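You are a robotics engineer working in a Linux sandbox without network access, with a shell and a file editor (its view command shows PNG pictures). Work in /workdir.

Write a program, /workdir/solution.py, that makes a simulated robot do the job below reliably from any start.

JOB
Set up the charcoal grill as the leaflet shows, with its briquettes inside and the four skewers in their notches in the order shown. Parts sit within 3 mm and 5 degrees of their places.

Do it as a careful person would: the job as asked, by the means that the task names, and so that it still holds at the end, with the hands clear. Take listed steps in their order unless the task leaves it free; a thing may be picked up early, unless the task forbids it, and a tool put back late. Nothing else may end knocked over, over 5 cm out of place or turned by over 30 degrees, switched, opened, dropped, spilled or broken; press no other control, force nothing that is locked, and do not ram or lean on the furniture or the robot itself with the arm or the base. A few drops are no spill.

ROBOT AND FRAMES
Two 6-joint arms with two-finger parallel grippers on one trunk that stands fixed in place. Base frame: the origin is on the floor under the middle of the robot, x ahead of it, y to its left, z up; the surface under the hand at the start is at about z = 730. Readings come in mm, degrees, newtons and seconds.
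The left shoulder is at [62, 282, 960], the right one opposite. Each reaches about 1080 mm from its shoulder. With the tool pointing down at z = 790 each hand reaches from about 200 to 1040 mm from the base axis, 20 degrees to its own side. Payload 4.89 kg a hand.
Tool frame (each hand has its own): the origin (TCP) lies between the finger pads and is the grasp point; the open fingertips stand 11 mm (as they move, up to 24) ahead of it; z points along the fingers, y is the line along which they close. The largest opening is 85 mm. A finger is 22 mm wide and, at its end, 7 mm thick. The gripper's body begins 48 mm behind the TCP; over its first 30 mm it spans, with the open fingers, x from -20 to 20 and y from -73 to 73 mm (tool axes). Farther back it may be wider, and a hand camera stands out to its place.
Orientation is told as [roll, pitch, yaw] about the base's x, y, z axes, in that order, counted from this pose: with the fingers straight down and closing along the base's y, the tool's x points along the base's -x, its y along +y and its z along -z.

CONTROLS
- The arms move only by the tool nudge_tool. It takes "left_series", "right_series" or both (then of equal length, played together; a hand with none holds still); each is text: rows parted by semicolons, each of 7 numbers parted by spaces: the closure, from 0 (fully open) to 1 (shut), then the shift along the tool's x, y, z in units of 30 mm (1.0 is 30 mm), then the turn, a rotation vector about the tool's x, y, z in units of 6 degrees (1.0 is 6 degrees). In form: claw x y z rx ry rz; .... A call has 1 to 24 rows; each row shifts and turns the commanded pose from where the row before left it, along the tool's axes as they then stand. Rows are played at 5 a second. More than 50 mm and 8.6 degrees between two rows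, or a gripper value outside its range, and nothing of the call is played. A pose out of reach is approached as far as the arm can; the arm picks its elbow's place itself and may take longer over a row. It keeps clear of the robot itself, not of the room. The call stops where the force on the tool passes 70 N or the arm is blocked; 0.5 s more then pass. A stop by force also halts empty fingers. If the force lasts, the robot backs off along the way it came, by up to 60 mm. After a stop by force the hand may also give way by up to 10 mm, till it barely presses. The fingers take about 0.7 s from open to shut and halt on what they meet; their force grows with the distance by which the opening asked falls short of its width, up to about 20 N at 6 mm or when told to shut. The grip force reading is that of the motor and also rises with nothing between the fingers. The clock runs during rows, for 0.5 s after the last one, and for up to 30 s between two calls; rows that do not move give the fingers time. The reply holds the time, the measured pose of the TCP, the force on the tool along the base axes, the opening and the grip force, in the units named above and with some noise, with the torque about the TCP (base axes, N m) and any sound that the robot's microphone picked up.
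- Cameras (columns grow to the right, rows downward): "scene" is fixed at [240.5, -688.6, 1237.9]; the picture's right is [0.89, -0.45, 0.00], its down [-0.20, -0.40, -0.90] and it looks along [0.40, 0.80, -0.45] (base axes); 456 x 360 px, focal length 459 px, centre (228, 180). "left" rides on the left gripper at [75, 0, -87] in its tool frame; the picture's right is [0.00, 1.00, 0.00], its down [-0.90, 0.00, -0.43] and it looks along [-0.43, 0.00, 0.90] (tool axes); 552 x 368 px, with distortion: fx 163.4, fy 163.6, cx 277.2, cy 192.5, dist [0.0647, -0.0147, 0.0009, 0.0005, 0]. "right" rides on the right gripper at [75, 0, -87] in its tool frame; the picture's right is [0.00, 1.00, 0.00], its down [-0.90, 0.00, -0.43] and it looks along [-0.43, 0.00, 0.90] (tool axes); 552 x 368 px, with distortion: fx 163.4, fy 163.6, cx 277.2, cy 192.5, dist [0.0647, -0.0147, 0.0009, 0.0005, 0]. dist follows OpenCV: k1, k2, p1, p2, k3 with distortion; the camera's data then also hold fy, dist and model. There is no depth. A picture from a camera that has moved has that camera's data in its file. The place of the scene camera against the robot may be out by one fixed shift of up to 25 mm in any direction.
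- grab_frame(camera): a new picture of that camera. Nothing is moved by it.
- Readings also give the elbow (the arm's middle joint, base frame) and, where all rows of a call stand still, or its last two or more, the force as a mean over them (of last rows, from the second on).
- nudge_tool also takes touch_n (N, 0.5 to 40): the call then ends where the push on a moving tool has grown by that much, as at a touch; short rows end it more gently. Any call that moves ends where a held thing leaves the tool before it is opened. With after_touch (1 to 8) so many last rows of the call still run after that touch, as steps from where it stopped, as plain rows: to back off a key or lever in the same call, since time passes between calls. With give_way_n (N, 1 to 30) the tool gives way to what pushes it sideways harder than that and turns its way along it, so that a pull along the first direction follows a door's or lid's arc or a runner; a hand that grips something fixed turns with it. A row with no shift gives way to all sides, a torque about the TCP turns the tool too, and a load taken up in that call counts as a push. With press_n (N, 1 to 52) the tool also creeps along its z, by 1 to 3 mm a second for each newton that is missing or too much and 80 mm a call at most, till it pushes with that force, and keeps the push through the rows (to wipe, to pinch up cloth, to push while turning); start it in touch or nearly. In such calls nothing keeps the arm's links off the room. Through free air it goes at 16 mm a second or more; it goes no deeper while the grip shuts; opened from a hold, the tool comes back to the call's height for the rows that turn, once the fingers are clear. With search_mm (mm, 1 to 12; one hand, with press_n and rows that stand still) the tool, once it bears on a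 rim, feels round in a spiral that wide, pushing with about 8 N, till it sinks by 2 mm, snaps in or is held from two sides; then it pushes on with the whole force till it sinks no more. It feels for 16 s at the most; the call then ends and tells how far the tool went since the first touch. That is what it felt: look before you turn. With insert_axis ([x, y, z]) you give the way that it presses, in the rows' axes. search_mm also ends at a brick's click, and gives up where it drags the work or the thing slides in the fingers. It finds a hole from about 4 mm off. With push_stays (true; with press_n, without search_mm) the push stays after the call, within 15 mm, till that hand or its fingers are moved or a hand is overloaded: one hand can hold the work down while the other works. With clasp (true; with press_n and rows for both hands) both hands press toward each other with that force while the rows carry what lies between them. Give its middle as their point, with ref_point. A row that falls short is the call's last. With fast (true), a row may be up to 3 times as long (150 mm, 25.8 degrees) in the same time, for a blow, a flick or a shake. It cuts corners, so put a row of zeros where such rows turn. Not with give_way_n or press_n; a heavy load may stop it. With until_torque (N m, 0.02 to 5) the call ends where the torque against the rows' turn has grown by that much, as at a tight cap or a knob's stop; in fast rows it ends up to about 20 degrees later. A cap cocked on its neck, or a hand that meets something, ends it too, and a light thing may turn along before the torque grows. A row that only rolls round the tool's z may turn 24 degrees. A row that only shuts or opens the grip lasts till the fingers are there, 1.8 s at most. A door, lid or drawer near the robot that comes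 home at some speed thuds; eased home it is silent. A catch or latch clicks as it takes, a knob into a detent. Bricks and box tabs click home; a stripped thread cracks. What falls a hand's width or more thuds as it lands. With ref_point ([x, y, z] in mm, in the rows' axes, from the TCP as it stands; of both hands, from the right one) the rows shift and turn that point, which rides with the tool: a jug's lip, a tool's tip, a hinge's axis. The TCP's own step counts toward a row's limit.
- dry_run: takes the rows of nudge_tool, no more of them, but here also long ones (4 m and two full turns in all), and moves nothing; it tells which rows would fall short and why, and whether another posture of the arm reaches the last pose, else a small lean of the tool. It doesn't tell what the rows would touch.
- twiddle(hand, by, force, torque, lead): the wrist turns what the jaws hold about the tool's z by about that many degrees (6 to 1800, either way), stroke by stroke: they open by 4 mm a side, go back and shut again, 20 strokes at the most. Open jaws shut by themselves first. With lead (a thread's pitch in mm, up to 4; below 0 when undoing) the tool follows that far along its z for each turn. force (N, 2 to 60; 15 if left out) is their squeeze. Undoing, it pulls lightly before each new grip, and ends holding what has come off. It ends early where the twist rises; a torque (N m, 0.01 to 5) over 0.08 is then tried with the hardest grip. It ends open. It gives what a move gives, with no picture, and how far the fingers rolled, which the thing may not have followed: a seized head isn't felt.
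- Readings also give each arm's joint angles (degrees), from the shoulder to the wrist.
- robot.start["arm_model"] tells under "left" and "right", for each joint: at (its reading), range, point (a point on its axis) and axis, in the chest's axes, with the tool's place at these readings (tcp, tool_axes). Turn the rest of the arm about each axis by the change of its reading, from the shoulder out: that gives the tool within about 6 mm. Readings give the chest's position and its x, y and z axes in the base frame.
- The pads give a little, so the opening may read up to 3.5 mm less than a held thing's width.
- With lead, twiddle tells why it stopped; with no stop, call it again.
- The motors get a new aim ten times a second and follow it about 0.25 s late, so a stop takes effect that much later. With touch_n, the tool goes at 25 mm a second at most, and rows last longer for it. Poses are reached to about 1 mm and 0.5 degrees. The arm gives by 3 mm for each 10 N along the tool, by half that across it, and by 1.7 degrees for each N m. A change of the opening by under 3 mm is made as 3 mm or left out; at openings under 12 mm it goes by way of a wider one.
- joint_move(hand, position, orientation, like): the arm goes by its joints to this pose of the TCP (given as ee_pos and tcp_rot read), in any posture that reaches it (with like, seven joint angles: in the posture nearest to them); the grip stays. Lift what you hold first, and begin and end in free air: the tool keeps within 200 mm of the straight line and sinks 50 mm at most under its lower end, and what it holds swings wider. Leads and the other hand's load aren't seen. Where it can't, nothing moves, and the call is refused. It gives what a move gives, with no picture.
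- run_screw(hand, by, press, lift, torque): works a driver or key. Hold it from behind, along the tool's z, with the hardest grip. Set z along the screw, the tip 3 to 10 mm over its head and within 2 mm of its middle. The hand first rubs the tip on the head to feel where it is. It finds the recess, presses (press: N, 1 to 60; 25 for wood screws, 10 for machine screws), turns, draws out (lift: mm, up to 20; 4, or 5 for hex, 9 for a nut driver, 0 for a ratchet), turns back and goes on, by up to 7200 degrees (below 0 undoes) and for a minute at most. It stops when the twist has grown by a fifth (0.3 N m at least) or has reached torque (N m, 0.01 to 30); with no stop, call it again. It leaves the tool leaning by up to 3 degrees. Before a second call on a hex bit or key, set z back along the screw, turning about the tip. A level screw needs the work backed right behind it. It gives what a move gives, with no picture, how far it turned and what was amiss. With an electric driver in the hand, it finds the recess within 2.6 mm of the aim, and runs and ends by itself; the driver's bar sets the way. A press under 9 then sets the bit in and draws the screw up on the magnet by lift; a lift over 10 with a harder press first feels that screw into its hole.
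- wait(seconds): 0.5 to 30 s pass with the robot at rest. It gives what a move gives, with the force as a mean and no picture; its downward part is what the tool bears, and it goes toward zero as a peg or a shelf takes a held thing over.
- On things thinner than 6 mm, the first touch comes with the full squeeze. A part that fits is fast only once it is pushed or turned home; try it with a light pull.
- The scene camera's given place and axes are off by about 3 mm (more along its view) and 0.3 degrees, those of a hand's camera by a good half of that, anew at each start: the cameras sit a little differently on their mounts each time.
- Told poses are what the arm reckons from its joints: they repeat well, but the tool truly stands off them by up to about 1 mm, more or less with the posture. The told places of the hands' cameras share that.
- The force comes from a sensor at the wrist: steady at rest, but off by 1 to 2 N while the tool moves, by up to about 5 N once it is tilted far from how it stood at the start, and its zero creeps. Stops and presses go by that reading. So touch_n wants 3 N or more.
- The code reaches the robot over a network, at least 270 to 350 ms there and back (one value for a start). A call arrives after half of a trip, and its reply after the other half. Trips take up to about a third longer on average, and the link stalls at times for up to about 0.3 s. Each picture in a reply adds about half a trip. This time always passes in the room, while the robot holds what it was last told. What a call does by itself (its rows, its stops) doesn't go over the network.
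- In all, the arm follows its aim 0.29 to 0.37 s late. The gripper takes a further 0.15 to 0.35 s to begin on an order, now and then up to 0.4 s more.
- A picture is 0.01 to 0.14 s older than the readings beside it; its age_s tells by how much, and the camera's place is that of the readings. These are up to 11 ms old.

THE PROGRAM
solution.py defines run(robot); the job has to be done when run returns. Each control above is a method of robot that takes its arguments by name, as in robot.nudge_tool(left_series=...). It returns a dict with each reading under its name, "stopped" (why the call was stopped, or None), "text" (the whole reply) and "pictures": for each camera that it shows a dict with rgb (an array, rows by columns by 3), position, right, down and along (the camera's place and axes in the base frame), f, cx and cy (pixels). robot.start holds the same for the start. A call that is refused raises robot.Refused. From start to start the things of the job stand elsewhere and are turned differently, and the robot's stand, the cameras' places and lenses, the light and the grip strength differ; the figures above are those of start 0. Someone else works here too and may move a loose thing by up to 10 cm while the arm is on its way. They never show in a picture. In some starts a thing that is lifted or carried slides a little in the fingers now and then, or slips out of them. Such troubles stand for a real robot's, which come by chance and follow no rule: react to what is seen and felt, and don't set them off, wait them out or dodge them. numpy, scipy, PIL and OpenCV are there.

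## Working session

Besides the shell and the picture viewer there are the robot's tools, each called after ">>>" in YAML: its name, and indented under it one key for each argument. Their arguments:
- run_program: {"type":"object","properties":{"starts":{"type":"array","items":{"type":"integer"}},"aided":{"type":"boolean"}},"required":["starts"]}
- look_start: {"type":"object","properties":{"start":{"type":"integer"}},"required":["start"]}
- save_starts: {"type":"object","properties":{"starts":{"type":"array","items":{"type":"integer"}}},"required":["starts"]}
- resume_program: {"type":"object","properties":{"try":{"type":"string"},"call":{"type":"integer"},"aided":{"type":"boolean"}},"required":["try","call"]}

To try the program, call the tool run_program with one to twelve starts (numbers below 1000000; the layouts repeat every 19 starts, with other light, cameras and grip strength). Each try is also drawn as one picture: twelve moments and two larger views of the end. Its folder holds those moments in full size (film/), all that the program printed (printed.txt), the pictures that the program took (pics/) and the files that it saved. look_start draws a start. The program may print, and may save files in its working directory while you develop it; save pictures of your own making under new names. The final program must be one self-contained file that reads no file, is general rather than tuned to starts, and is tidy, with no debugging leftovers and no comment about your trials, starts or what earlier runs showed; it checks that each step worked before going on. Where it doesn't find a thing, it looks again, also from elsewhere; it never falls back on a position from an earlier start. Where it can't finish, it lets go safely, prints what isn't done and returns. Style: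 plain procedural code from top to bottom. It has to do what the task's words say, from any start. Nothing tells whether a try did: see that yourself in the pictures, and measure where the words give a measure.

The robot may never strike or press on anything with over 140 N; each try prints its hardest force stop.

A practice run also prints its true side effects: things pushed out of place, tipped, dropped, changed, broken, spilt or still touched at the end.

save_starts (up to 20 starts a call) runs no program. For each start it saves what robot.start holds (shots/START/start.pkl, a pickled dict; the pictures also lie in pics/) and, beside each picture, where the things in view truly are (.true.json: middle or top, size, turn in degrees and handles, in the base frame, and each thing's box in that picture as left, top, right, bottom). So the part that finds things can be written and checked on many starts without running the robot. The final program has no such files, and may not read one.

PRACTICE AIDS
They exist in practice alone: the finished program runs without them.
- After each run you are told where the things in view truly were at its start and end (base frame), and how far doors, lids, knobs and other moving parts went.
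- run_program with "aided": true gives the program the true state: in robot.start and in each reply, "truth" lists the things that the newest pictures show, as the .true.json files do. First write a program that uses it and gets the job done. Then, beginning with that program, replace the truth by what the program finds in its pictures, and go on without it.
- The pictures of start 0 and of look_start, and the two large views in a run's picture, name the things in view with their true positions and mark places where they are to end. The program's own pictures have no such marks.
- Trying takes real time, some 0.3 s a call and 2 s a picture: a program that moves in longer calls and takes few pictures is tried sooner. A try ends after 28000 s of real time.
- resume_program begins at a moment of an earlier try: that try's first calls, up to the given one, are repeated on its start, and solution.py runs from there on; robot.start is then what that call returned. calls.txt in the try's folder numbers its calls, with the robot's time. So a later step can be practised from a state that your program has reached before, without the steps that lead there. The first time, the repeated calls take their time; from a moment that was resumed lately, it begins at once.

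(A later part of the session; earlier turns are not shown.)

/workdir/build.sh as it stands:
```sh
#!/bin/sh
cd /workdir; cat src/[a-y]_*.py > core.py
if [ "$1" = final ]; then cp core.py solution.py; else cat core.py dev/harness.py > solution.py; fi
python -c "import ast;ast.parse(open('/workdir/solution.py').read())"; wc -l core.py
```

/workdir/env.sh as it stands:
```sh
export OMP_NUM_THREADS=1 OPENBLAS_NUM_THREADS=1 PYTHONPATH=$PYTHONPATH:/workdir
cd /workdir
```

```bash
cd /workdir && ls runs | tail -15 && ls runs/024_start604 && cat dev/endview.py dev/topview.py && cat dev/harness.py
```

```text
023_start509
023_start510
023_start511
024_start600
024_start601
024_start602
024_start603
024_start604
024_start605
024_start606
024_start607
024_start608
024_start609
024_start610
024_start611
calls.txt
film
film.png
pics
printed.txt
solution.py
"""Top views of the believed state at the last snapshot of runs, over the last four pictures."""
from dev.topview import *
from dev.stock import show
rows=[]
for run in sys.argv[1:]:
    r=Run(run); S=r.d['states']; s=[x for x in S if x['tag'] in('stock','stocked')][-1]; V=[r.view(k) for k in r.looks[-4:]]
    state.update(pickle.loads(S[-1]['state'])); t=state['things'][s['index']]
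    rows.append(np.hstack([top(t)[50:350]]+show(V,t['name'],t['pose'])[:3]))
cv2.imwrite('tmp/m.png',np.vstack(rows))
from dev.chain import *
def top(t,extra=()):
    S=1.0; im=np.full((400,400,3),255,np.uint8); c=middle_of(t['name'],t['pose'])
    px=lambda p:np.rint(np.c_[200-(p[:,1]-c[1])*S,200-(p[:,0]-c[0])*S]).astype(np.int32)
    items=[(e,(0,0,220) if th is t else (90,90,90)) for th in state['things'] for e in solids_of([th])]+[(e,(220,0,0)) for e in extra]
    for e,col in sorted(items,key=lambda x:x[0]['corners'][:,2].max()):
        h=cv2.convexHull(px(e['corners'])); z=e['corners'][:,2].max()-TABLE; cv2.fillConvexPoly(im,h,(int(max(240-z*1.5,0)),)*3 if col[0]==90 else (170,170,255)); cv2.polylines(im,[h],True,col,1)
    f,b,r,l=state['table']; cv2.polylines(im,[px(np.array([[f,r],[b,r],[b,l],[f,l]]))],True,(0,150,0),1)
    return im
if __name__=='__main__':
    ims=[]
    for s in sys.argv[2:]:
        t=case(sys.argv[1],int(s)); ims.append(top(t))
    while len(ims)%4: ims.append(ims[0]*0)
    cv2.imwrite('tmp/m.png',np.vstack([np.hstack(ims[i:i+4]) for i in range(0,len(ims),4)]))

# ======== development harness
import pickle as _pk, traceback as _tb, time as _tm, re as _re
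import warnings as _w; _w.filterwarnings('ignore', 'Gimbal')
np.set_printoptions(precision=1, suppress=True, linewidth=200)
_LOG, _TXT = [], []
_NAMES = {'grill base':'base','ash pan':'pan','fire grate':'grate','charcoal briquette':'briquette','long clay wall':'long wall','short clay wall':'short wall','notched rail':'rail','tomato skewer':'tomato','shallot skewer':'shallot','garlic skewer':'garlic','chilli skewer':'pepper'}
def _say(*a): _TXT.append('[%d %.0fs] ' % (len(_LOG), state.get('reply', {}).get('time_s', 0)) + _re.sub(r'\[ +', '[', _re.sub(r'(?<=\S) +', ' ', ' '.join(str(x) for x in a))))
def _p(f): return np.r_[f[:3, 3], Rotation.from_matrix(f[:3, :3]).as_euler('xyz', degrees=True)]
def _true(name, frame):
    T = [t for t in (state.get('_truth') or []) if _NAMES.get(t['name']) == name]
    if not T: return ''
    c = KINDS[name]['corners']; c = carried(frame, (c.min(0) + c.max(0)) / 2); t = min(T, key=lambda t: np.linalg.norm(t['centre'] - c))
    return 'ERR %s %.1f tilt %s/%.1f' % ((c - t['centre']) @ frame[:3, :3], (yaw_of(frame) - t['yaw'] - 90 * (name in SKEWERS) + 90) % 180 - 90, t['tilt'], np.degrees(np.arccos(min(1, abs(frame[2, 2])))))
class _Recorder:
    def __init__(self, robot): self.r = robot; self.start = robot.start; self.Refused = robot.Refused
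    def __getattr__(self, method):
        def call(**kw):
            r = getattr(self.r, method)(**kw); _LOG.append((method, kw, _pack(r)))
            if method == 'grab_frame': state['_truth'] = r.get('truth')
            else:
                h = 'left' if 'left_series' in kw else 'right'; o = {k: v for k, v in kw.items() if 'series' not in k}
                extra = [l for l in r['text'].split('\n') if not _re.match('time_s|left|right|chest|stopped', l)]
                if r['stopped'] or extra:
                    _say('   call', h, o, r[h + '_ee_pos'], 'F', r[h + '_force'], 'w', r[h + '_grip_width'], _re.sub(r'stopped in row (\d+).*as much as was asked.*', r'TOUCH \1', r['stopped'] or ''), extra or '')
            return r
        return call
def _pack(r):
    r = dict(r); r['pictures'] = {k: dict(p, rgb=cv2.imencode('.png', p['rgb'])[1]) for k, p in (r.get('pictures') or {}).items()}; return r
def _wrap(name, before=None, after=None):
    f = globals().get(name)
    if f is None: return
    def g(*a, **k):
        if before: before(*a, **k)
        r = f(*a, **k)
        if after: after(r, *a, **k)
        return r
    globals()[name] = g
_HELD, _STATES, _DROP = [], [], {}
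def _held(r, plan, v):
    t = plan['thing']; v = dict(v, hand=plan['hand'])
    _say('  HELD', t['name'], r, 'd', change_between(plan['taken'], plan['held']), 'w', width(v['hand']), 'F', state['reply'][v['hand'] + '_grasp_force'], 'nominal', _true(t['name'], v['where'] @ plan['taken']))
    _HELD.append(dict(k=len(_LOG), name=t['name'], taken=plan['taken'], pinch=plan['pinch'], held=plan['held']))
def _snap(tag, **k):
    _STATES.append(dict(k, tag=tag, k=len(_LOG), state=_pk.dumps({a: b for a, b in state.items() if a not in ('robot', 'reply', '_truth')})))
def _idx(t): return [t is e for e in state['things']].index(True)
def _hooks():
    _wrap('measure_table', None, lambda r: _say('table', np.array(state['table']), *[change_between(CAMERA_MOUNT, m) for m in state['mount'].values()]))
    _wrap('find', None, lambda r, n, *a, **k: _say('find', n, None if r is None else _p(r)))
    _wrap('take_stock', lambda t, *a, **k: (_say('!! TAKE STOCK', t['name'], _p(t['pose'])), _snap('stock', index=_idx(t))),
          lambda r, t, *a, **k: (_say('!! STOCK ->', t['name'], _p(t['pose']), _true(t['name'], t['pose'])), _snap('stocked', index=_idx(t))))
    _wrap('locate', lambda t, *a: _say(' locate', t['name'], _p(t['pose']), 'placed' * (t['place'] is not None)), lambda r, t, *a: _say(' LOCATED', t['name'], '%.2f' % r, _p(t['pose']), 'placed' * (t['place'] is not None), _true(t['name'], t['pose'])))
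    _wrap('next_move', lambda n: _snap('move', name=n), lambda r, n: _say('==== plan DRAG RELAY', n, _p(r['thing']['pose']), r['hand'], _p(r['touch']), r['pull'][:2, 3]) if 'pull' in r else _say('==== plan', r['thing']['name'], _p(r['thing']['pose']), r['hand'], 'across', r['across'], 'tilts %.0f %.0f' % (tilt_of(r['thing']['pose'] @ r['take']), tilt_of(r['target'] @ r['hold'])), 'to', _p(r['target']) if r['place'] is None else _p(r['place'])[[0, 1, 5]], 'RELAY' if r['place'] is None else '', '%.1f' % r['cost']))
    _wrap('judge', None, lambda r, n, g, V, *a, **k: state['table'] and len(_STATES) and _say('  judge%d' % len(V), n, 'd', change_between(g, r[0]), '%.2f %.2f' % r[1:3], _true(n, r[0]), _p(r[0]) if len(V) > 1 else ''))
    _wrap('fit', None, lambda r, n, g, V, *a, **k: (V[0]['camera'] is V[0]['mount'] or 'fittings' in k) and _say('    fit', n, 'd', change_between(g, r[0]), '%.2f' % r[1], _true(n, (np.eye(4) if 'fittings' in k else V[0]['where']) @ r[0])))
    _wrap('sight_in_hand', None, _held)
    _wrap('look', lambda h: state.update(_aim=state['aim'][h]), lambda r, h: _say(' look', h, _p(r['where']), 'vs aim', change_between(state['_aim'], r['where'])))
    _wrap('play', None, lambda r, *a, **k: r == 'fell short' and _say('!! FELL SHORT'))
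    for n in ('pick_up', 'insert', 'set_down'): _wrap(n, None, lambda r, *a, n=n: _say(' %s ->' % n, r))
    _wrap('let_go', lambda plan: _say(' let go at', _p(inverse(the('base')['pose']) @ read_pose(plan['hand']) @ plan['held']), 'F', state['reply'][plan['hand'] + '_force']))
def _inject(groups, chance):
    """Opens the fingers at a random row of a carry, to imitate a slip."""
    rng = np.random.default_rng(int(sum(abs(v) for h in SIDE for v in state['reply'][h + '_ee_pos']) * 10)); names = groups[rng.integers(len(groups))]
    _say('INJECT on', names); robot = state['robot']; nudge = robot.nudge_tool
    def arm(plan):
        t = plan['thing']; _DROP.clear()
        if t['name'] in names and not t.get('dropped') and rng.random() < chance.get(t['name'], 0.7): t['dropped'] = True; _DROP.update(call=rng.choice([0, 1, 2, 2, 2, 2, 3, 3]))
    _wrap('carry_out', arm)
    def nudge_tool(**kw):
        key = [k for k in kw if 'series' in k][0]; rows = [r.split() for r in kw[key].split(';')]
        moving = [i for i, r in enumerate(rows) if max(abs(float(v)) for v in r[1:]) > 0.1]
        if not (_DROP and state['held'] and len(moving) > 2): return nudge(**kw)
        _DROP['call'] -= 1
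        if _DROP['call'] >= 0: return nudge(**kw)
        at = rng.choice(moving); rows = (rows + [['0'] * 7] * 3)[:min(at + 3, 24)]; h = key.split('_')[0]
        for r in rows[max(at - 1, 0):]: r[0] = '%.3f' % max(0, 1 - (width(h) + 12) / 85)
        _DROP.clear(); r = nudge(**dict(kw, **{key: '; '.join(' '.join(r) for r in rows)})); _say('!! DROPPED', state['held']['thing']['name'], 'row', at, r[h + '_ee_pos'])
        return dict(r, stopped='the held thing left the tool')
    robot.nudge_tool = nudge_tool
def _keep_going():
    inner = assemble
    def outer():
        if _INJECT: _inject(*_INJECT)
        try: return inner()
        except Trouble as e: _say('!! TROUBLE', e); raise
    globals()['assemble'] = outer
_core_run, _INJECT, _RESUME = run, None, None
def _resume(robot):
    state.update(_pk.loads(_RESUME['state']), robot=robot, reply=robot.start if 'left_ee_pos' in robot.start else _RESUME['reply'])
    try:
        if _RESUME['tag'] == 'stock': take_stock(state['things'][_RESUME['index']])
        assemble()
    except Trouble as e: print('Not done', e)
def run(robot):
    _hooks(); _keep_going(); t = _tm.time()
    try: (_resume if _RESUME else _core_run)(_Recorder(robot))
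    except Exception: _say(_tb.format_exc()); print(_tb.format_exc()[-600:])
    _say('real time %.0f cpu %.0f' % (_tm.time() - t, _tm.process_time()))
    _pk.dump(dict(start=_pack(robot.start), log=_LOG, held=_HELD, states=_STATES), open('log.pkl', 'wb')); open('log.txt', 'w').write('\n'.join(_TXT) + '\n')
```

```bash
cd /workdir && cat tmp/calls.py; cat dev/brief.sh; cat dev/ev.sh; cat dev/rl.py; cat dev/heldtest.py; cat dev/resume.py
```

```text
import pickle,sys
d=pickle.load(open('runs/%s/log.pkl'%sys.argv[1],'rb'))
for k in range(int(sys.argv[2]),int(sys.argv[3])+1):
    m,kw,r=d['log'][k-1]
    if m=='grab_frame': print(k,'look'); continue
    key=[x for x in kw if 'series' in x][0]; h=key.split('_')[0]; rows=kw[key].split(';')
    print(k,len(rows),'ask %.1f'%(85*(1-float(rows[0].split()[0]))),r[h+'_ee_pos'],'w',r[h+'_grip_width'],'F',r[h+'_grasp_force'],r[h+'_force'],(r['stopped'] or '')[:150])
#!/bin/sh
for d in runs/$1*; do echo "${d#runs/}: $(awk '/DROPPED/{printf " |D:%s", $5} /left the tool/{printf " SLIP(%s)", cur} /==== plan/{ cur=$5; if ($0 ~ /DRAG/) printf " drag"; else if ($0 ~ /RELAY/) {match($0,/across [0-9.]+/); printf " r%s", substr($0,RSTART+7,RLENGTH-7)} } /pick_up -> False/{printf " pf(%s)", cur} /blocked/{printf " blk(%s)", cur} /gone/{printf " gone"} /TROUBLE|Error/{printf " TROUBLE"}' $d/log.txt)"; done
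#!/bin/sh
# events of runs, without the parts that stayed placed
for d in "$@"; do echo "== $d"; awk '/ locate /{was=($0 ~ /placed/)} /LOCATED/{ if (was && $0 ~ /placed/) next } /INJECT|DROPPED|left the tool|LOCATED|TROUBLE|RELAY|blocked|gone|Error|FELL/{print}' runs/$d/log.txt | sed 's/stopped in row.*the held thing left.*/SLIP/; s/^\[\([0-9]*\) [0-9]*s\] */\1 /' | cut -c1-130 | head -${N:-40}; done
"""Run-log access: views by call number (1-based as in log.txt), with truth."""
from dev.lab import *
import pickle
def unpack(r):
    r=dict(r); r['pictures']={k:dict(p,rgb=cv2.imdecode(p['rgb'],1)) for k,p in r['pictures'].items()}; return r
class Run:
    def __init__(s,name):
        s.dir=glob.glob('/workdir/runs/%s'%name)[0]; d=pickle.load(open(s.dir+'/log.pkl','rb')); s.log=d['log']; s.start=unpack(d['start']); s.d=d
        state.update(reply=s.start,mount={h:CAMERA_MOUNT for h in SIDE},white={})
        s.told={h:inverse(read_pose(h))@told_camera(s.start['pictures'][h]) for h in SIDE}
        s.looks=[k+1 for k,e in enumerate(s.log) if e[0]=='grab_frame']
        s.mount=dict(state['mount']); s.white={}
        for h in SIDE:
            k=[k for k in s.looks if s.log[k-1][1]['camera']==h][0]
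            state['reply']=s.start; V=[make_view(h,s.start['pictures'][h],read_pose(h),85),s.view(k)]
            s.mount[h],_=calibrate_camera(V); s.white[h]=np.mean([v['table'][1:] for v in V],0)
        state.update(mount=s.mount,white=s.white)
    def reply(s,k):
        while k>0 and s.log[k-1][0]=='grab_frame': k-=1
        return s.log[k-1][2] if k else s.start
    def view(s,k):
        state.update(mount=s.mount,white=s.white)
        m,kw,r=s.log[k-1]; h=kw['camera']; p=unpack(r)['pictures'][h]
        v=make_view(h,p,told_camera(p)@inverse(s.told[h]),s.reply(k)[h+'_grip_width']); v['truth']=r.get('truth'); v['k']=k; v['rgb']=p['rgb']; v['w']=s.reply(k)[h+'_grip_width']; return v
def bright(v,g=0.6,s=1):
    im=(255*(v['rgb'][...,::-1]/255.)**g).astype(np.uint8)
    return cv2.resize(im,None,fx=s,fy=s,interpolation=cv2.INTER_CUBIC) if s!=1 else im
def tr(v,name,near=None):
    T=[tpose(t)[1] for t in v['truth'] if NAMES.get(t['name'])==name]
    return min(T,key=lambda p:np.linalg.norm(p[:3,3]-(v['where'] if near is None else near)[:3,3]))
from dev.rl import *
for s in sys.argv[1:]:
    R=Run(s); last=None
    for h in R.d['held']:
        v=R.view(h['k']); own=[dict(v,camera=v['mount'])]; n=h['name']; first=last is None or h['taken'] is not last; last=h['taken']
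        near,e1=fit(n,h['taken'],own,(1.0,.3,.5,.2,.4,.2),pivot=h['pinch'])
        out=[]
        for dz in (0,5,10,18): out.append(fit(n,nudged(h['taken'],[0,0,-dz,0,0,0]),own,(4,.3,4,.3,3,.3),pivot=h['pinch']))
        far,e2=max(out,key=lambda o:o[1])
        # simulated slide: pretend the thing was taken 6 mm higher
        _,e3=fit(n,nudged(h['taken'],[0,0,6,0,0,0]),own,(1.0,.3,.5,.2,.4,.2),pivot=h['pinch'])
        print(s,h['k'],n.replace(' ','_')+('S' if n=='briquette' and v['w']<40 else ''),int(first),'%.2f %.2f %.2f'%(e1,e2,e3),*np.round(change_between(h['taken'],far)[[0,2,4]],1),flush=True)
"""python dev/resume.py RUN K [STOP_AT_STEP] [extra.py]: builds solution.py that goes on from the snapshot at call K."""
import sys,pickle,base64,zlib,subprocess
run,k=sys.argv[1],int(sys.argv[2]); d=pickle.load(open('/workdir/runs/%s/log.pkl'%run,'rb'))
S=[s for s in d['states'] if s['k']==k and s['tag'] in ('move','stock')]
if not S: print([(s['k'],s['tag'],s.get('name')) for s in d['states'] if s['tag']!='stocked']); sys.exit(1)
s=dict(S[0]); j=k
while d['log'][j-1][0]=='grab_frame': j-=1
s['reply']={a:b for a,b in d['log'][j-1][2].items() if a not in('pictures','truth')}
subprocess.run('/workdir/build.sh',shell=True)
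with open('/workdir/solution.py','a') as f:
    f.write('\nimport base64,zlib\n_RESUME=_pk.loads(zlib.decompress(base64.b64decode(%r)))\n'%base64.b64encode(zlib.compress(pickle.dumps(s))))
    if len(sys.argv)>3 and sys.argv[3]!='-': f.write('STEPS=STEPS[:STEPS.index(%r)+1]\n'%sys.argv[3])
    if len(sys.argv)>4: f.write(open(sys.argv[4]).read())
print('resume',s['tag'],s.get('name'))
```

```bash
cd /workdir && . ./env.sh && cp solution.py final_024.py && ls runs/024_start600/film && python -c "
import cv2,numpy as np
im=cv2.imread('runs/024_start600/film.png'); print(im.shape)
import glob
for f in sorted(glob.glob('runs/024_start600/film/*')): print(f,cv2.imread(f).shape if f.endswith('png') or f.endswith('jpg') else '')
" && ./build.sh
```

```text
00_0s.png
01_37s.png
02_89s.png
03_126s.png
04_182s.png
05_256s.png
06_324s.png
07_452s.png
08_627s.png
09_821s.png
10_912s.png
11_1030s.png
(1000, 1280, 3)
runs/024_start600/film/00_0s.png (400, 640, 3)
runs/024_start600/film/01_37s.png (400, 640, 3)
runs/024_start600/film/02_89s.png (400, 640, 3)
runs/024_start600/film/03_126s.png (400, 640, 3)
runs/024_start600/film/04_182s.png (400, 640, 3)
runs/024_start600/film/05_256s.png (400, 640, 3)
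runs/024_start600/film/06_324s.png (400, 640, 3)
runs/024_start600/film/07_452s.png (400, 640, 3)
runs/024_start600/film/08_627s.png (400, 640, 3)
runs/024_start600/film/09_821s.png (400, 640, 3)
runs/024_start600/film/10_912s.png (400, 640, 3)
runs/024_start600/film/11_1030s.png (400, 640, 3)
1638 core.py
```

>>> run_program:
  starts: [604,606,603,611]
  aided: true

```text
start 604: the program ran to its end; ended at 992 s after 449 calls; force stops 0; side effects: none; picture: runs/026_start604/film.png
truly, at the start (base frame, mm): grill base middle [586.0, 317.0, 781.0], turned -87.0 degrees; ash pan middle [545.0, 554.0, 739.0], turned -77.0 degrees; fire grate middle [697.0, 542.0, 740.0], turned -102.0 degrees; charcoal briquette middle [801.0, 496.0, 742.0], turned 86.0 degrees; charcoal briquette middle [725.0, 723.0, 742.0], turned 133.0 degrees; charcoal briquette middle [868.0, 538.0, 742.0], turned -12.0 degrees; charcoal briquette middle [594.0, 719.0, 742.0], turned -61.0 degrees; charcoal briquette middle [900.0, 700.0, 742.0], turned 167.0 degrees; long clay wall middle [761.0, 287.0, 773.0], turned -94.0 degrees; short clay wall middle [725.0, 349.0, 773.0], turned -94.0 degrees; long clay wall middle [801.0, 284.0, 773.0], turned -94.0 degrees; short clay wall middle [717.0, 230.0, 773.0], turned -94.0 degrees; notched rail middle [846.0, -5.0, 739.0], turned 168.0 degrees; notched rail middle [869.0, 176.0, 739.0], turned 93.0 degrees; tomato skewer middle [573.0, 23.0, 758.0], turned -93.0 degrees; shallot skewer middle [580.0, 147.0, 758.0], turned -93.0 degrees
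truly, at the end (base frame, mm): grill base middle [586.0, 317.0, 781.0], turned -87.0 degrees; ash pan middle [586.0, 318.0, 759.0], turned -88.0 degrees; fire grate middle [586.0, 318.0, 772.0], turned -87.0 degrees; charcoal briquette middle [583.0, 381.0, 784.0], turned 92.0 degrees; charcoal briquette middle [587.0, 286.0, 784.0], turned 93.0 degrees; charcoal briquette middle [589.0, 255.0, 784.0], turned -88.0 degrees; charcoal briquette middle [584.0, 350.0, 784.0], turned -88.0 degrees; charcoal briquette middle [586.0, 317.0, 784.0], turned 93.0 degrees; long clay wall middle [636.0, 318.0, 785.0], turned -87.0 degrees; short clay wall middle [590.0, 218.0, 785.0], turned -177.0 degrees; long clay wall middle [536.0, 315.0, 785.0], turned -87.0 degrees; short clay wall middle [581.0, 418.0, 785.0], turned 2.0 degrees; notched rail middle [536.0, 315.0, 829.0], turned -87.0 degrees; notched rail middle [636.0, 320.0, 829.0], turned 92.0 degrees; tomato skewer middle [582.0, 383.0, 829.0], turned -87.0 degrees; shallot skewer middle [584.0, 339.0, 829.0], turned -87.0 degrees

start 606: the program ran to its end; ended at 1041 s after 484 calls; force stops 0; side effects: none; picture: runs/026_start606/film.png
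truly, at the start (base frame, mm): grill base middle [670.0, 107.0, 781.0], turned -89.0 degrees; ash pan middle [597.0, 405.0, 739.0], turned 75.0 degrees; fire grate middle [803.0, 499.0, 740.0], turned 151.0 degrees; charcoal briquette middle [710.0, 341.0, 742.0], turned -71.0 degrees; charcoal briquette middle [817.0, 326.0, 742.0], turned -126.0 degrees; charcoal briquette middle [700.0, 265.0, 742.0], turned -108.0 degrees; charcoal briquette middle [886.0, 350.0, 742.0], turned -174.0 degrees; long clay wall middle [825.0, 110.0, 773.0], turned -90.0 degrees; short clay wall middle [785.0, 170.0, 773.0], turned -90.0 degrees; long clay wall middle [865.0, 110.0, 773.0], turned -90.0 degrees; short clay wall middle [785.0, 50.0, 773.0], turned -90.0 degrees; notched rail middle [785.0, -145.0, 739.0], turned -90.0 degrees; notched rail middle [852.0, -174.0, 739.0], turned -84.0 degrees; tomato skewer middle [671.0, -193.0, 758.0], turned -92.0 degrees; shallot skewer middle [675.0, -69.0, 758.0], turned -92.0 degrees; garlic skewer middle [670.0, -256.0, 758.0], turned -92.0 degrees
truly, at the end (base frame, mm): grill base middle [670.0, 107.0, 781.0], turned -89.0 degrees; ash pan middle [669.0, 107.0, 759.0], turned 92.0 degrees; fire grate middle [670.0, 107.0, 772.0], turned 92.0 degrees; charcoal briquette middle [668.0, 139.0, 784.0], turned -89.0 degrees; charcoal briquette middle [670.0, 108.0, 784.0], turned -88.0 degrees; charcoal briquette middle [668.0, 170.0, 784.0], turned -89.0 degrees; charcoal briquette middle [670.0, 75.0, 784.0], turned 92.0 degrees; charcoal briquette middle [671.0, 44.0, 784.0], turned 91.0 degrees; long clay wall middle [720.0, 108.0, 785.0], turned -88.0 degrees; short clay wall middle [673.0, 7.0, 785.0], turned -179.0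 degrees; long clay wall middle [620.0, 107.0, 785.0], turned -88.0 degrees; short clay wall middle [666.0, 207.0, 785.0], turned 1.0 degrees; notched rail middle [720.0, 108.0, 829.0], turned -88.0 degrees; notched rail middle [620.0, 105.0, 829.0], turned -88.0 degrees; tomato skewer middle [667.0, 173.0, 829.0], turned -88.0 degrees; shallot skewer middle [669.0, 129.0, 829.0], turned -88.0 degrees

start 603: the program ran to its end; ended at 2087 s after 651 calls; force stops 0; side effects: none; picture: runs/026_start603/film.png
truly, at the start (base frame, mm): grill base middle [501.0, 163.0, 781.0], turned -93.0 degrees; ash pan middle [401.0, 444.0, 739.0], turned -100.0 degrees; fire grate middle [565.0, 399.0, 740.0], turned -89.0 degrees; charcoal briquette middle [758.0, 188.0, 742.0], turned 143.0 degrees; charcoal briquette middle [665.0, 457.0, 742.0], turned 15.0 degrees; charcoal briquette middle [553.0, 539.0, 742.0], turned 164.0 degrees; charcoal briquette middle [710.0, 355.0, 742.0], turned 152.0 degrees; charcoal briquette middle [737.0, 478.0, 742.0], turned -117.0 degrees; long clay wall middle [656.0, 171.0, 773.0], turned -91.0 degrees; short clay wall middle [617.0, 232.0, 773.0], turned -91.0 degrees; long clay wall middle [696.0, 171.0, 773.0], turned -91.0 degrees; short clay wall middle [616.0, 112.0, 773.0], turned -91.0 degrees; notched rail middle [632.0, -137.0, 739.0], turned -89.0 degrees; notched rail middle [729.0, -113.0, 739.0], turned -72.0 degrees; tomato skewer middle [475.0, -170.0, 758.0], turned -69.0 degrees; shallot skewer middle [430.0, -55.0, 758.0], turned -69.0 degrees
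truly, at the end (base frame, mm): grill base middle [501.0, 163.0, 781.0], turned -93.0 degrees; ash pan middle [500.0, 164.0, 759.0], turned -93.0 degrees; fire grate middle [500.0, 163.0, 772.0], turned -93.0 degrees; charcoal briquette middle [497.0, 102.0, 784.0], turned 86.0 degrees; charcoal briquette middle [501.0, 162.0, 784.0], turned -93.0 degrees; charcoal briquette middle [502.0, 194.0, 784.0], turned 87.0 degrees; charcoal briquette middle [498.0, 131.0, 784.0], turned 87.0 degrees; charcoal briquette middle [504.0, 224.0, 784.0], turned -93.0 degrees; long clay wall middle [677.0, 171.0, 771.0], turned -91.0 degrees; short clay wall middle [494.0, 63.0, 785.0], turned 177.0 degrees; long clay wall middle [704.0, 170.0, 773.0], turned -91.0 degrees; short clay wall middle [506.0, 263.0, 785.0], turned -3.0 degrees; notched rail middle [632.0, -137.0, 739.0], turned -89.0 degrees; notched rail middle [729.0, -113.0, 739.0], turned -72.0 degrees; tomato skewer middle [475.0, -170.0, 758.0], turned -69.0 degrees; shallot skewer middle [492.0, 450.0, 742.0], turned 0.0 degrees
Stopped: the long wall would not go in. Not in place: long wall, rail, tomato, shallot, garlic, pepper.

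start 611: the program ran to its end; ended at 1038 s after 462 calls; force stops 0; side effects: none; picture: runs/026_start611/film.png
truly, at the start (base frame, mm): grill base middle [659.0, 151.0, 781.0], turned 82.0 degrees; ash pan middle [596.0, 406.0, 739.0], turned 90.0 degrees; fire grate middle [715.0, 389.0, 740.0], turned -98.0 degrees; charcoal briquette middle [843.0, 529.0, 742.0], turned 136.0 degrees; charcoal briquette middle [832.0, 382.0, 742.0], turned 102.0 degrees; charcoal briquette middle [933.0, 395.0, 742.0], turned -100.0 degrees; charcoal briquette middle [991.0, 540.0, 742.0], turned -41.0 degrees; long clay wall middle [847.0, 200.0, 773.0], turned -93.0 degrees; short clay wall middle [810.0, 262.0, 773.0], turned -93.0 degrees; long clay wall middle [887.0, 198.0, 773.0], turned -93.0 degrees; short clay wall middle [804.0, 142.0, 773.0], turned -93.0 degrees; notched rail middle [819.0, -123.0, 739.0], turned -103.0 degrees; notched rail middle [974.0, -144.0, 739.0], turned -79.0 degrees; tomato skewer middle [664.0, -140.0, 758.0], turned -91.0 degrees; shallot skewer middle [666.0, -16.0, 758.0], turned -91.0 degrees; garlic skewer middle [664.0, -203.0, 758.0], turned -91.0 degrees
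truly, at the end (base frame, mm): grill base middle [659.0, 151.0, 781.0], turned 82.0 degrees; ash pan middle [661.0, 151.0, 759.0], turned 82.0 degrees; fire grate middle [660.0, 151.0, 772.0], turned -99.0 degrees; charcoal briquette middle [654.0, 120.0, 784.0], turned 82.0 degrees; charcoal briquette middle [650.0, 88.0, 784.0], turned 81.0 degrees; charcoal briquette middle [670.0, 214.0, 784.0], turned -99.0 degrees; charcoal briquette middle [664.0, 182.0, 784.0], turned -99.0 degrees; charcoal briquette middle [660.0, 151.0, 784.0], turned -98.0 degrees; long clay wall middle [709.0, 143.0, 785.0], turned -98.0 degrees; short clay wall middle [646.0, 51.0, 785.0], turned 172.0 degrees; long clay wall middle [610.0, 159.0, 785.0], turned -98.0 degrees; short clay wall middle [674.0, 249.0, 785.0], turned -8.0 degrees; notched rail middle [709.0, 144.0, 829.0], turned -98.0 degrees; notched rail middle [610.0, 158.0, 829.0], turned -98.0 degrees; tomato skewer middle [670.0, 216.0, 829.0], turned -97.0 degrees; shallot skewer middle [662.0, 173.0, 829.0], turned -96.0 degrees
```

```bash
cd /workdir && sh dev/brief.sh 026 && grep -n "==== plan" runs/026_start603/log.txt | cut -c1-170 | tail -24
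```

```text
026_start603:  SLIP(grate) pf(briquette) SLIP(briquette) r27 SLIP(long) pf(long) r23 drag drag drag drag drag drag drag drag drag drag drag drag drag TROUBLE
026_start604:  r27
026_start606:  blk(briquette) SLIP(rail)
026_start611:  r27 SLIP(rail)
273:[177 418s] ==== plan briquette [737.7 477.8 729.6 -0. 0. 62.5] left across 56 tilts 8 8 to [62.6 0. 0. ] 4.1
298:[201 481s] ==== plan briquette [743.9 488.5 730. 0. -0. 62.5] left across 56 tilts 8 8 to [62.6 0. 0. ] 4.3
333:[222 529s] ==== plan briquette [554. 538.5 729.8 -0. 0. -15.9] left across 27 tilts 16 16 to [550. 450. 730. 0. 0. 0.] RELAY 5.4
349:[238 571s] ==== plan briquette [550. 450. 730. 0. 0. 0.] left across 56 tilts 0 0 to [31.3 -0. 180. ] 2.8
384:[259 615s] ==== plan short wall [616.1 111.4 737.5 0. 0. -90.6] left across 10 tilts 0 0 to [100.1 0. -90. ] 2.8
419:[281 661s] ==== plan short wall [617.6 231.4 737.7 -0. -0. -91. ] left across 10 tilts 0 0 to [-100.1 0. 90. ] 2.9
435:[297 698s] ==== plan short wall [617.3 230.4 737.8 -0.1 0. -91.1] left across 10 tilts 0 0 to [-100.1 0. 90. ] 3.0
451:[313 732s] ==== plan short wall [616.8 230.3 737.8 -0.2 0.1 -92. ] left across 10 tilts 0 0 to [-100.1 0. 90. ] 3.0
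486:[335 777s] ==== plan long wall [656.9 171.7 737.7 0.1 0.3 -90.2] left across 10 tilts 0 0 to [0. -50. 180.] 2.7
521:[356 825s] ==== plan long wall [730.3 169.4 780.8 40.5 -0.1 -90.6] left across 10 tilts 40 0 to [0. -50. 180.] 9.1
575:[388 936s] ==== plan shallot [429.4 -55.3 758.7 0. -0.1 21.3] left across 23 tilts 0 0 to [490. 450. 742.1 0. 0. 90. ] RELAY 2.6
591:[404 1007s] ==== plan DRAG RELAY long wall [718.6 169.7 734.7 3.9 0.2 -90.8] left [716.3 169.6 829.2 0. 0. -90.8] [17.4 -17.9]
630:[434 1125s] ==== plan DRAG RELAY long wall [719. 170.3 734.2 4.1 0. -90.7] left [716.5 170.3 828.7 0. 0. -90.7] [17.5 -17.9]
652:[452 1209s] ==== plan DRAG RELAY long wall [721.4 170. 734.7 5.9 0.3 -91. ] left [717.8 169.9 829.2 0. 0. -91. ] [17.4 -18. ]
674:[469 1290s] ==== plan DRAG RELAY long wall [720.8 170.1 734.9 5.7 0.4 -91. ] left [717.3 170. 829.4 0. 0. -91. ] [17.4 -18. ]
696:[487 1374s] ==== plan DRAG RELAY long wall [720.7 178.3 735.8 5.2 -0.1 -90.7] left [717.5 178.4 830.3 0. 0. -90.7] [17.5 -17.9]
718:[504 1452s] ==== plan DRAG RELAY long wall [718.8 169.5 734.4 4.2 0.3 -90.9] left [716.2 169.3 828.9 0. 0. -90.9] [17.4 -18. ]
739:[521 1529s] ==== plan DRAG RELAY long wall [719.9 176.8 735.2 5.2 -0.7 -90.5] left [716.8 177.3 829.7 0. 0. -90.5] [17.5 -17.8]
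760:[539 1608s] ==== plan DRAG RELAY long wall [720.6 166.8 735. 5.7 0.5 -91. ] left [717. 166.6 829.5 0. 0. -91. ] [9.2 -23.3]
781:[556 1680s] ==== plan DRAG RELAY long wall [720.3 174.5 735.2 5.5 -0.4 -90.5] left [717. 174.8 829.7 0. 0. -90.5] [17.5 -17.8]
819:[586 1805s] ==== plan DRAG RELAY long wall [719.2 170. 734.8 5.2 0.4 -90.8] left [716.1 169.8 829.3 0. 0. -90.8] [17.4 -17.9]
840:[604 1888s] ==== plan DRAG RELAY long wall [718.7 168.7 734.8 4.5 -0.3 -90.6] left [716. 168.9 829.3 0. 0. -90.6] [17.5 -17.9]
861:[622 1967s] ==== plan DRAG RELAY long wall [719.2 169.4 735.1 4.8 -0.7 -90.5] left [716.3 169.8 829.6 0. 0. -90.5] [17.5 -17.8]
899:[651 2086s] ==== plan DRAG RELAY long wall [719.5 169.2 734.5 5.6 0.1 -90.7] left [716.1 169.2 829. 0. 0. -90.7] [23. -9.8]
```

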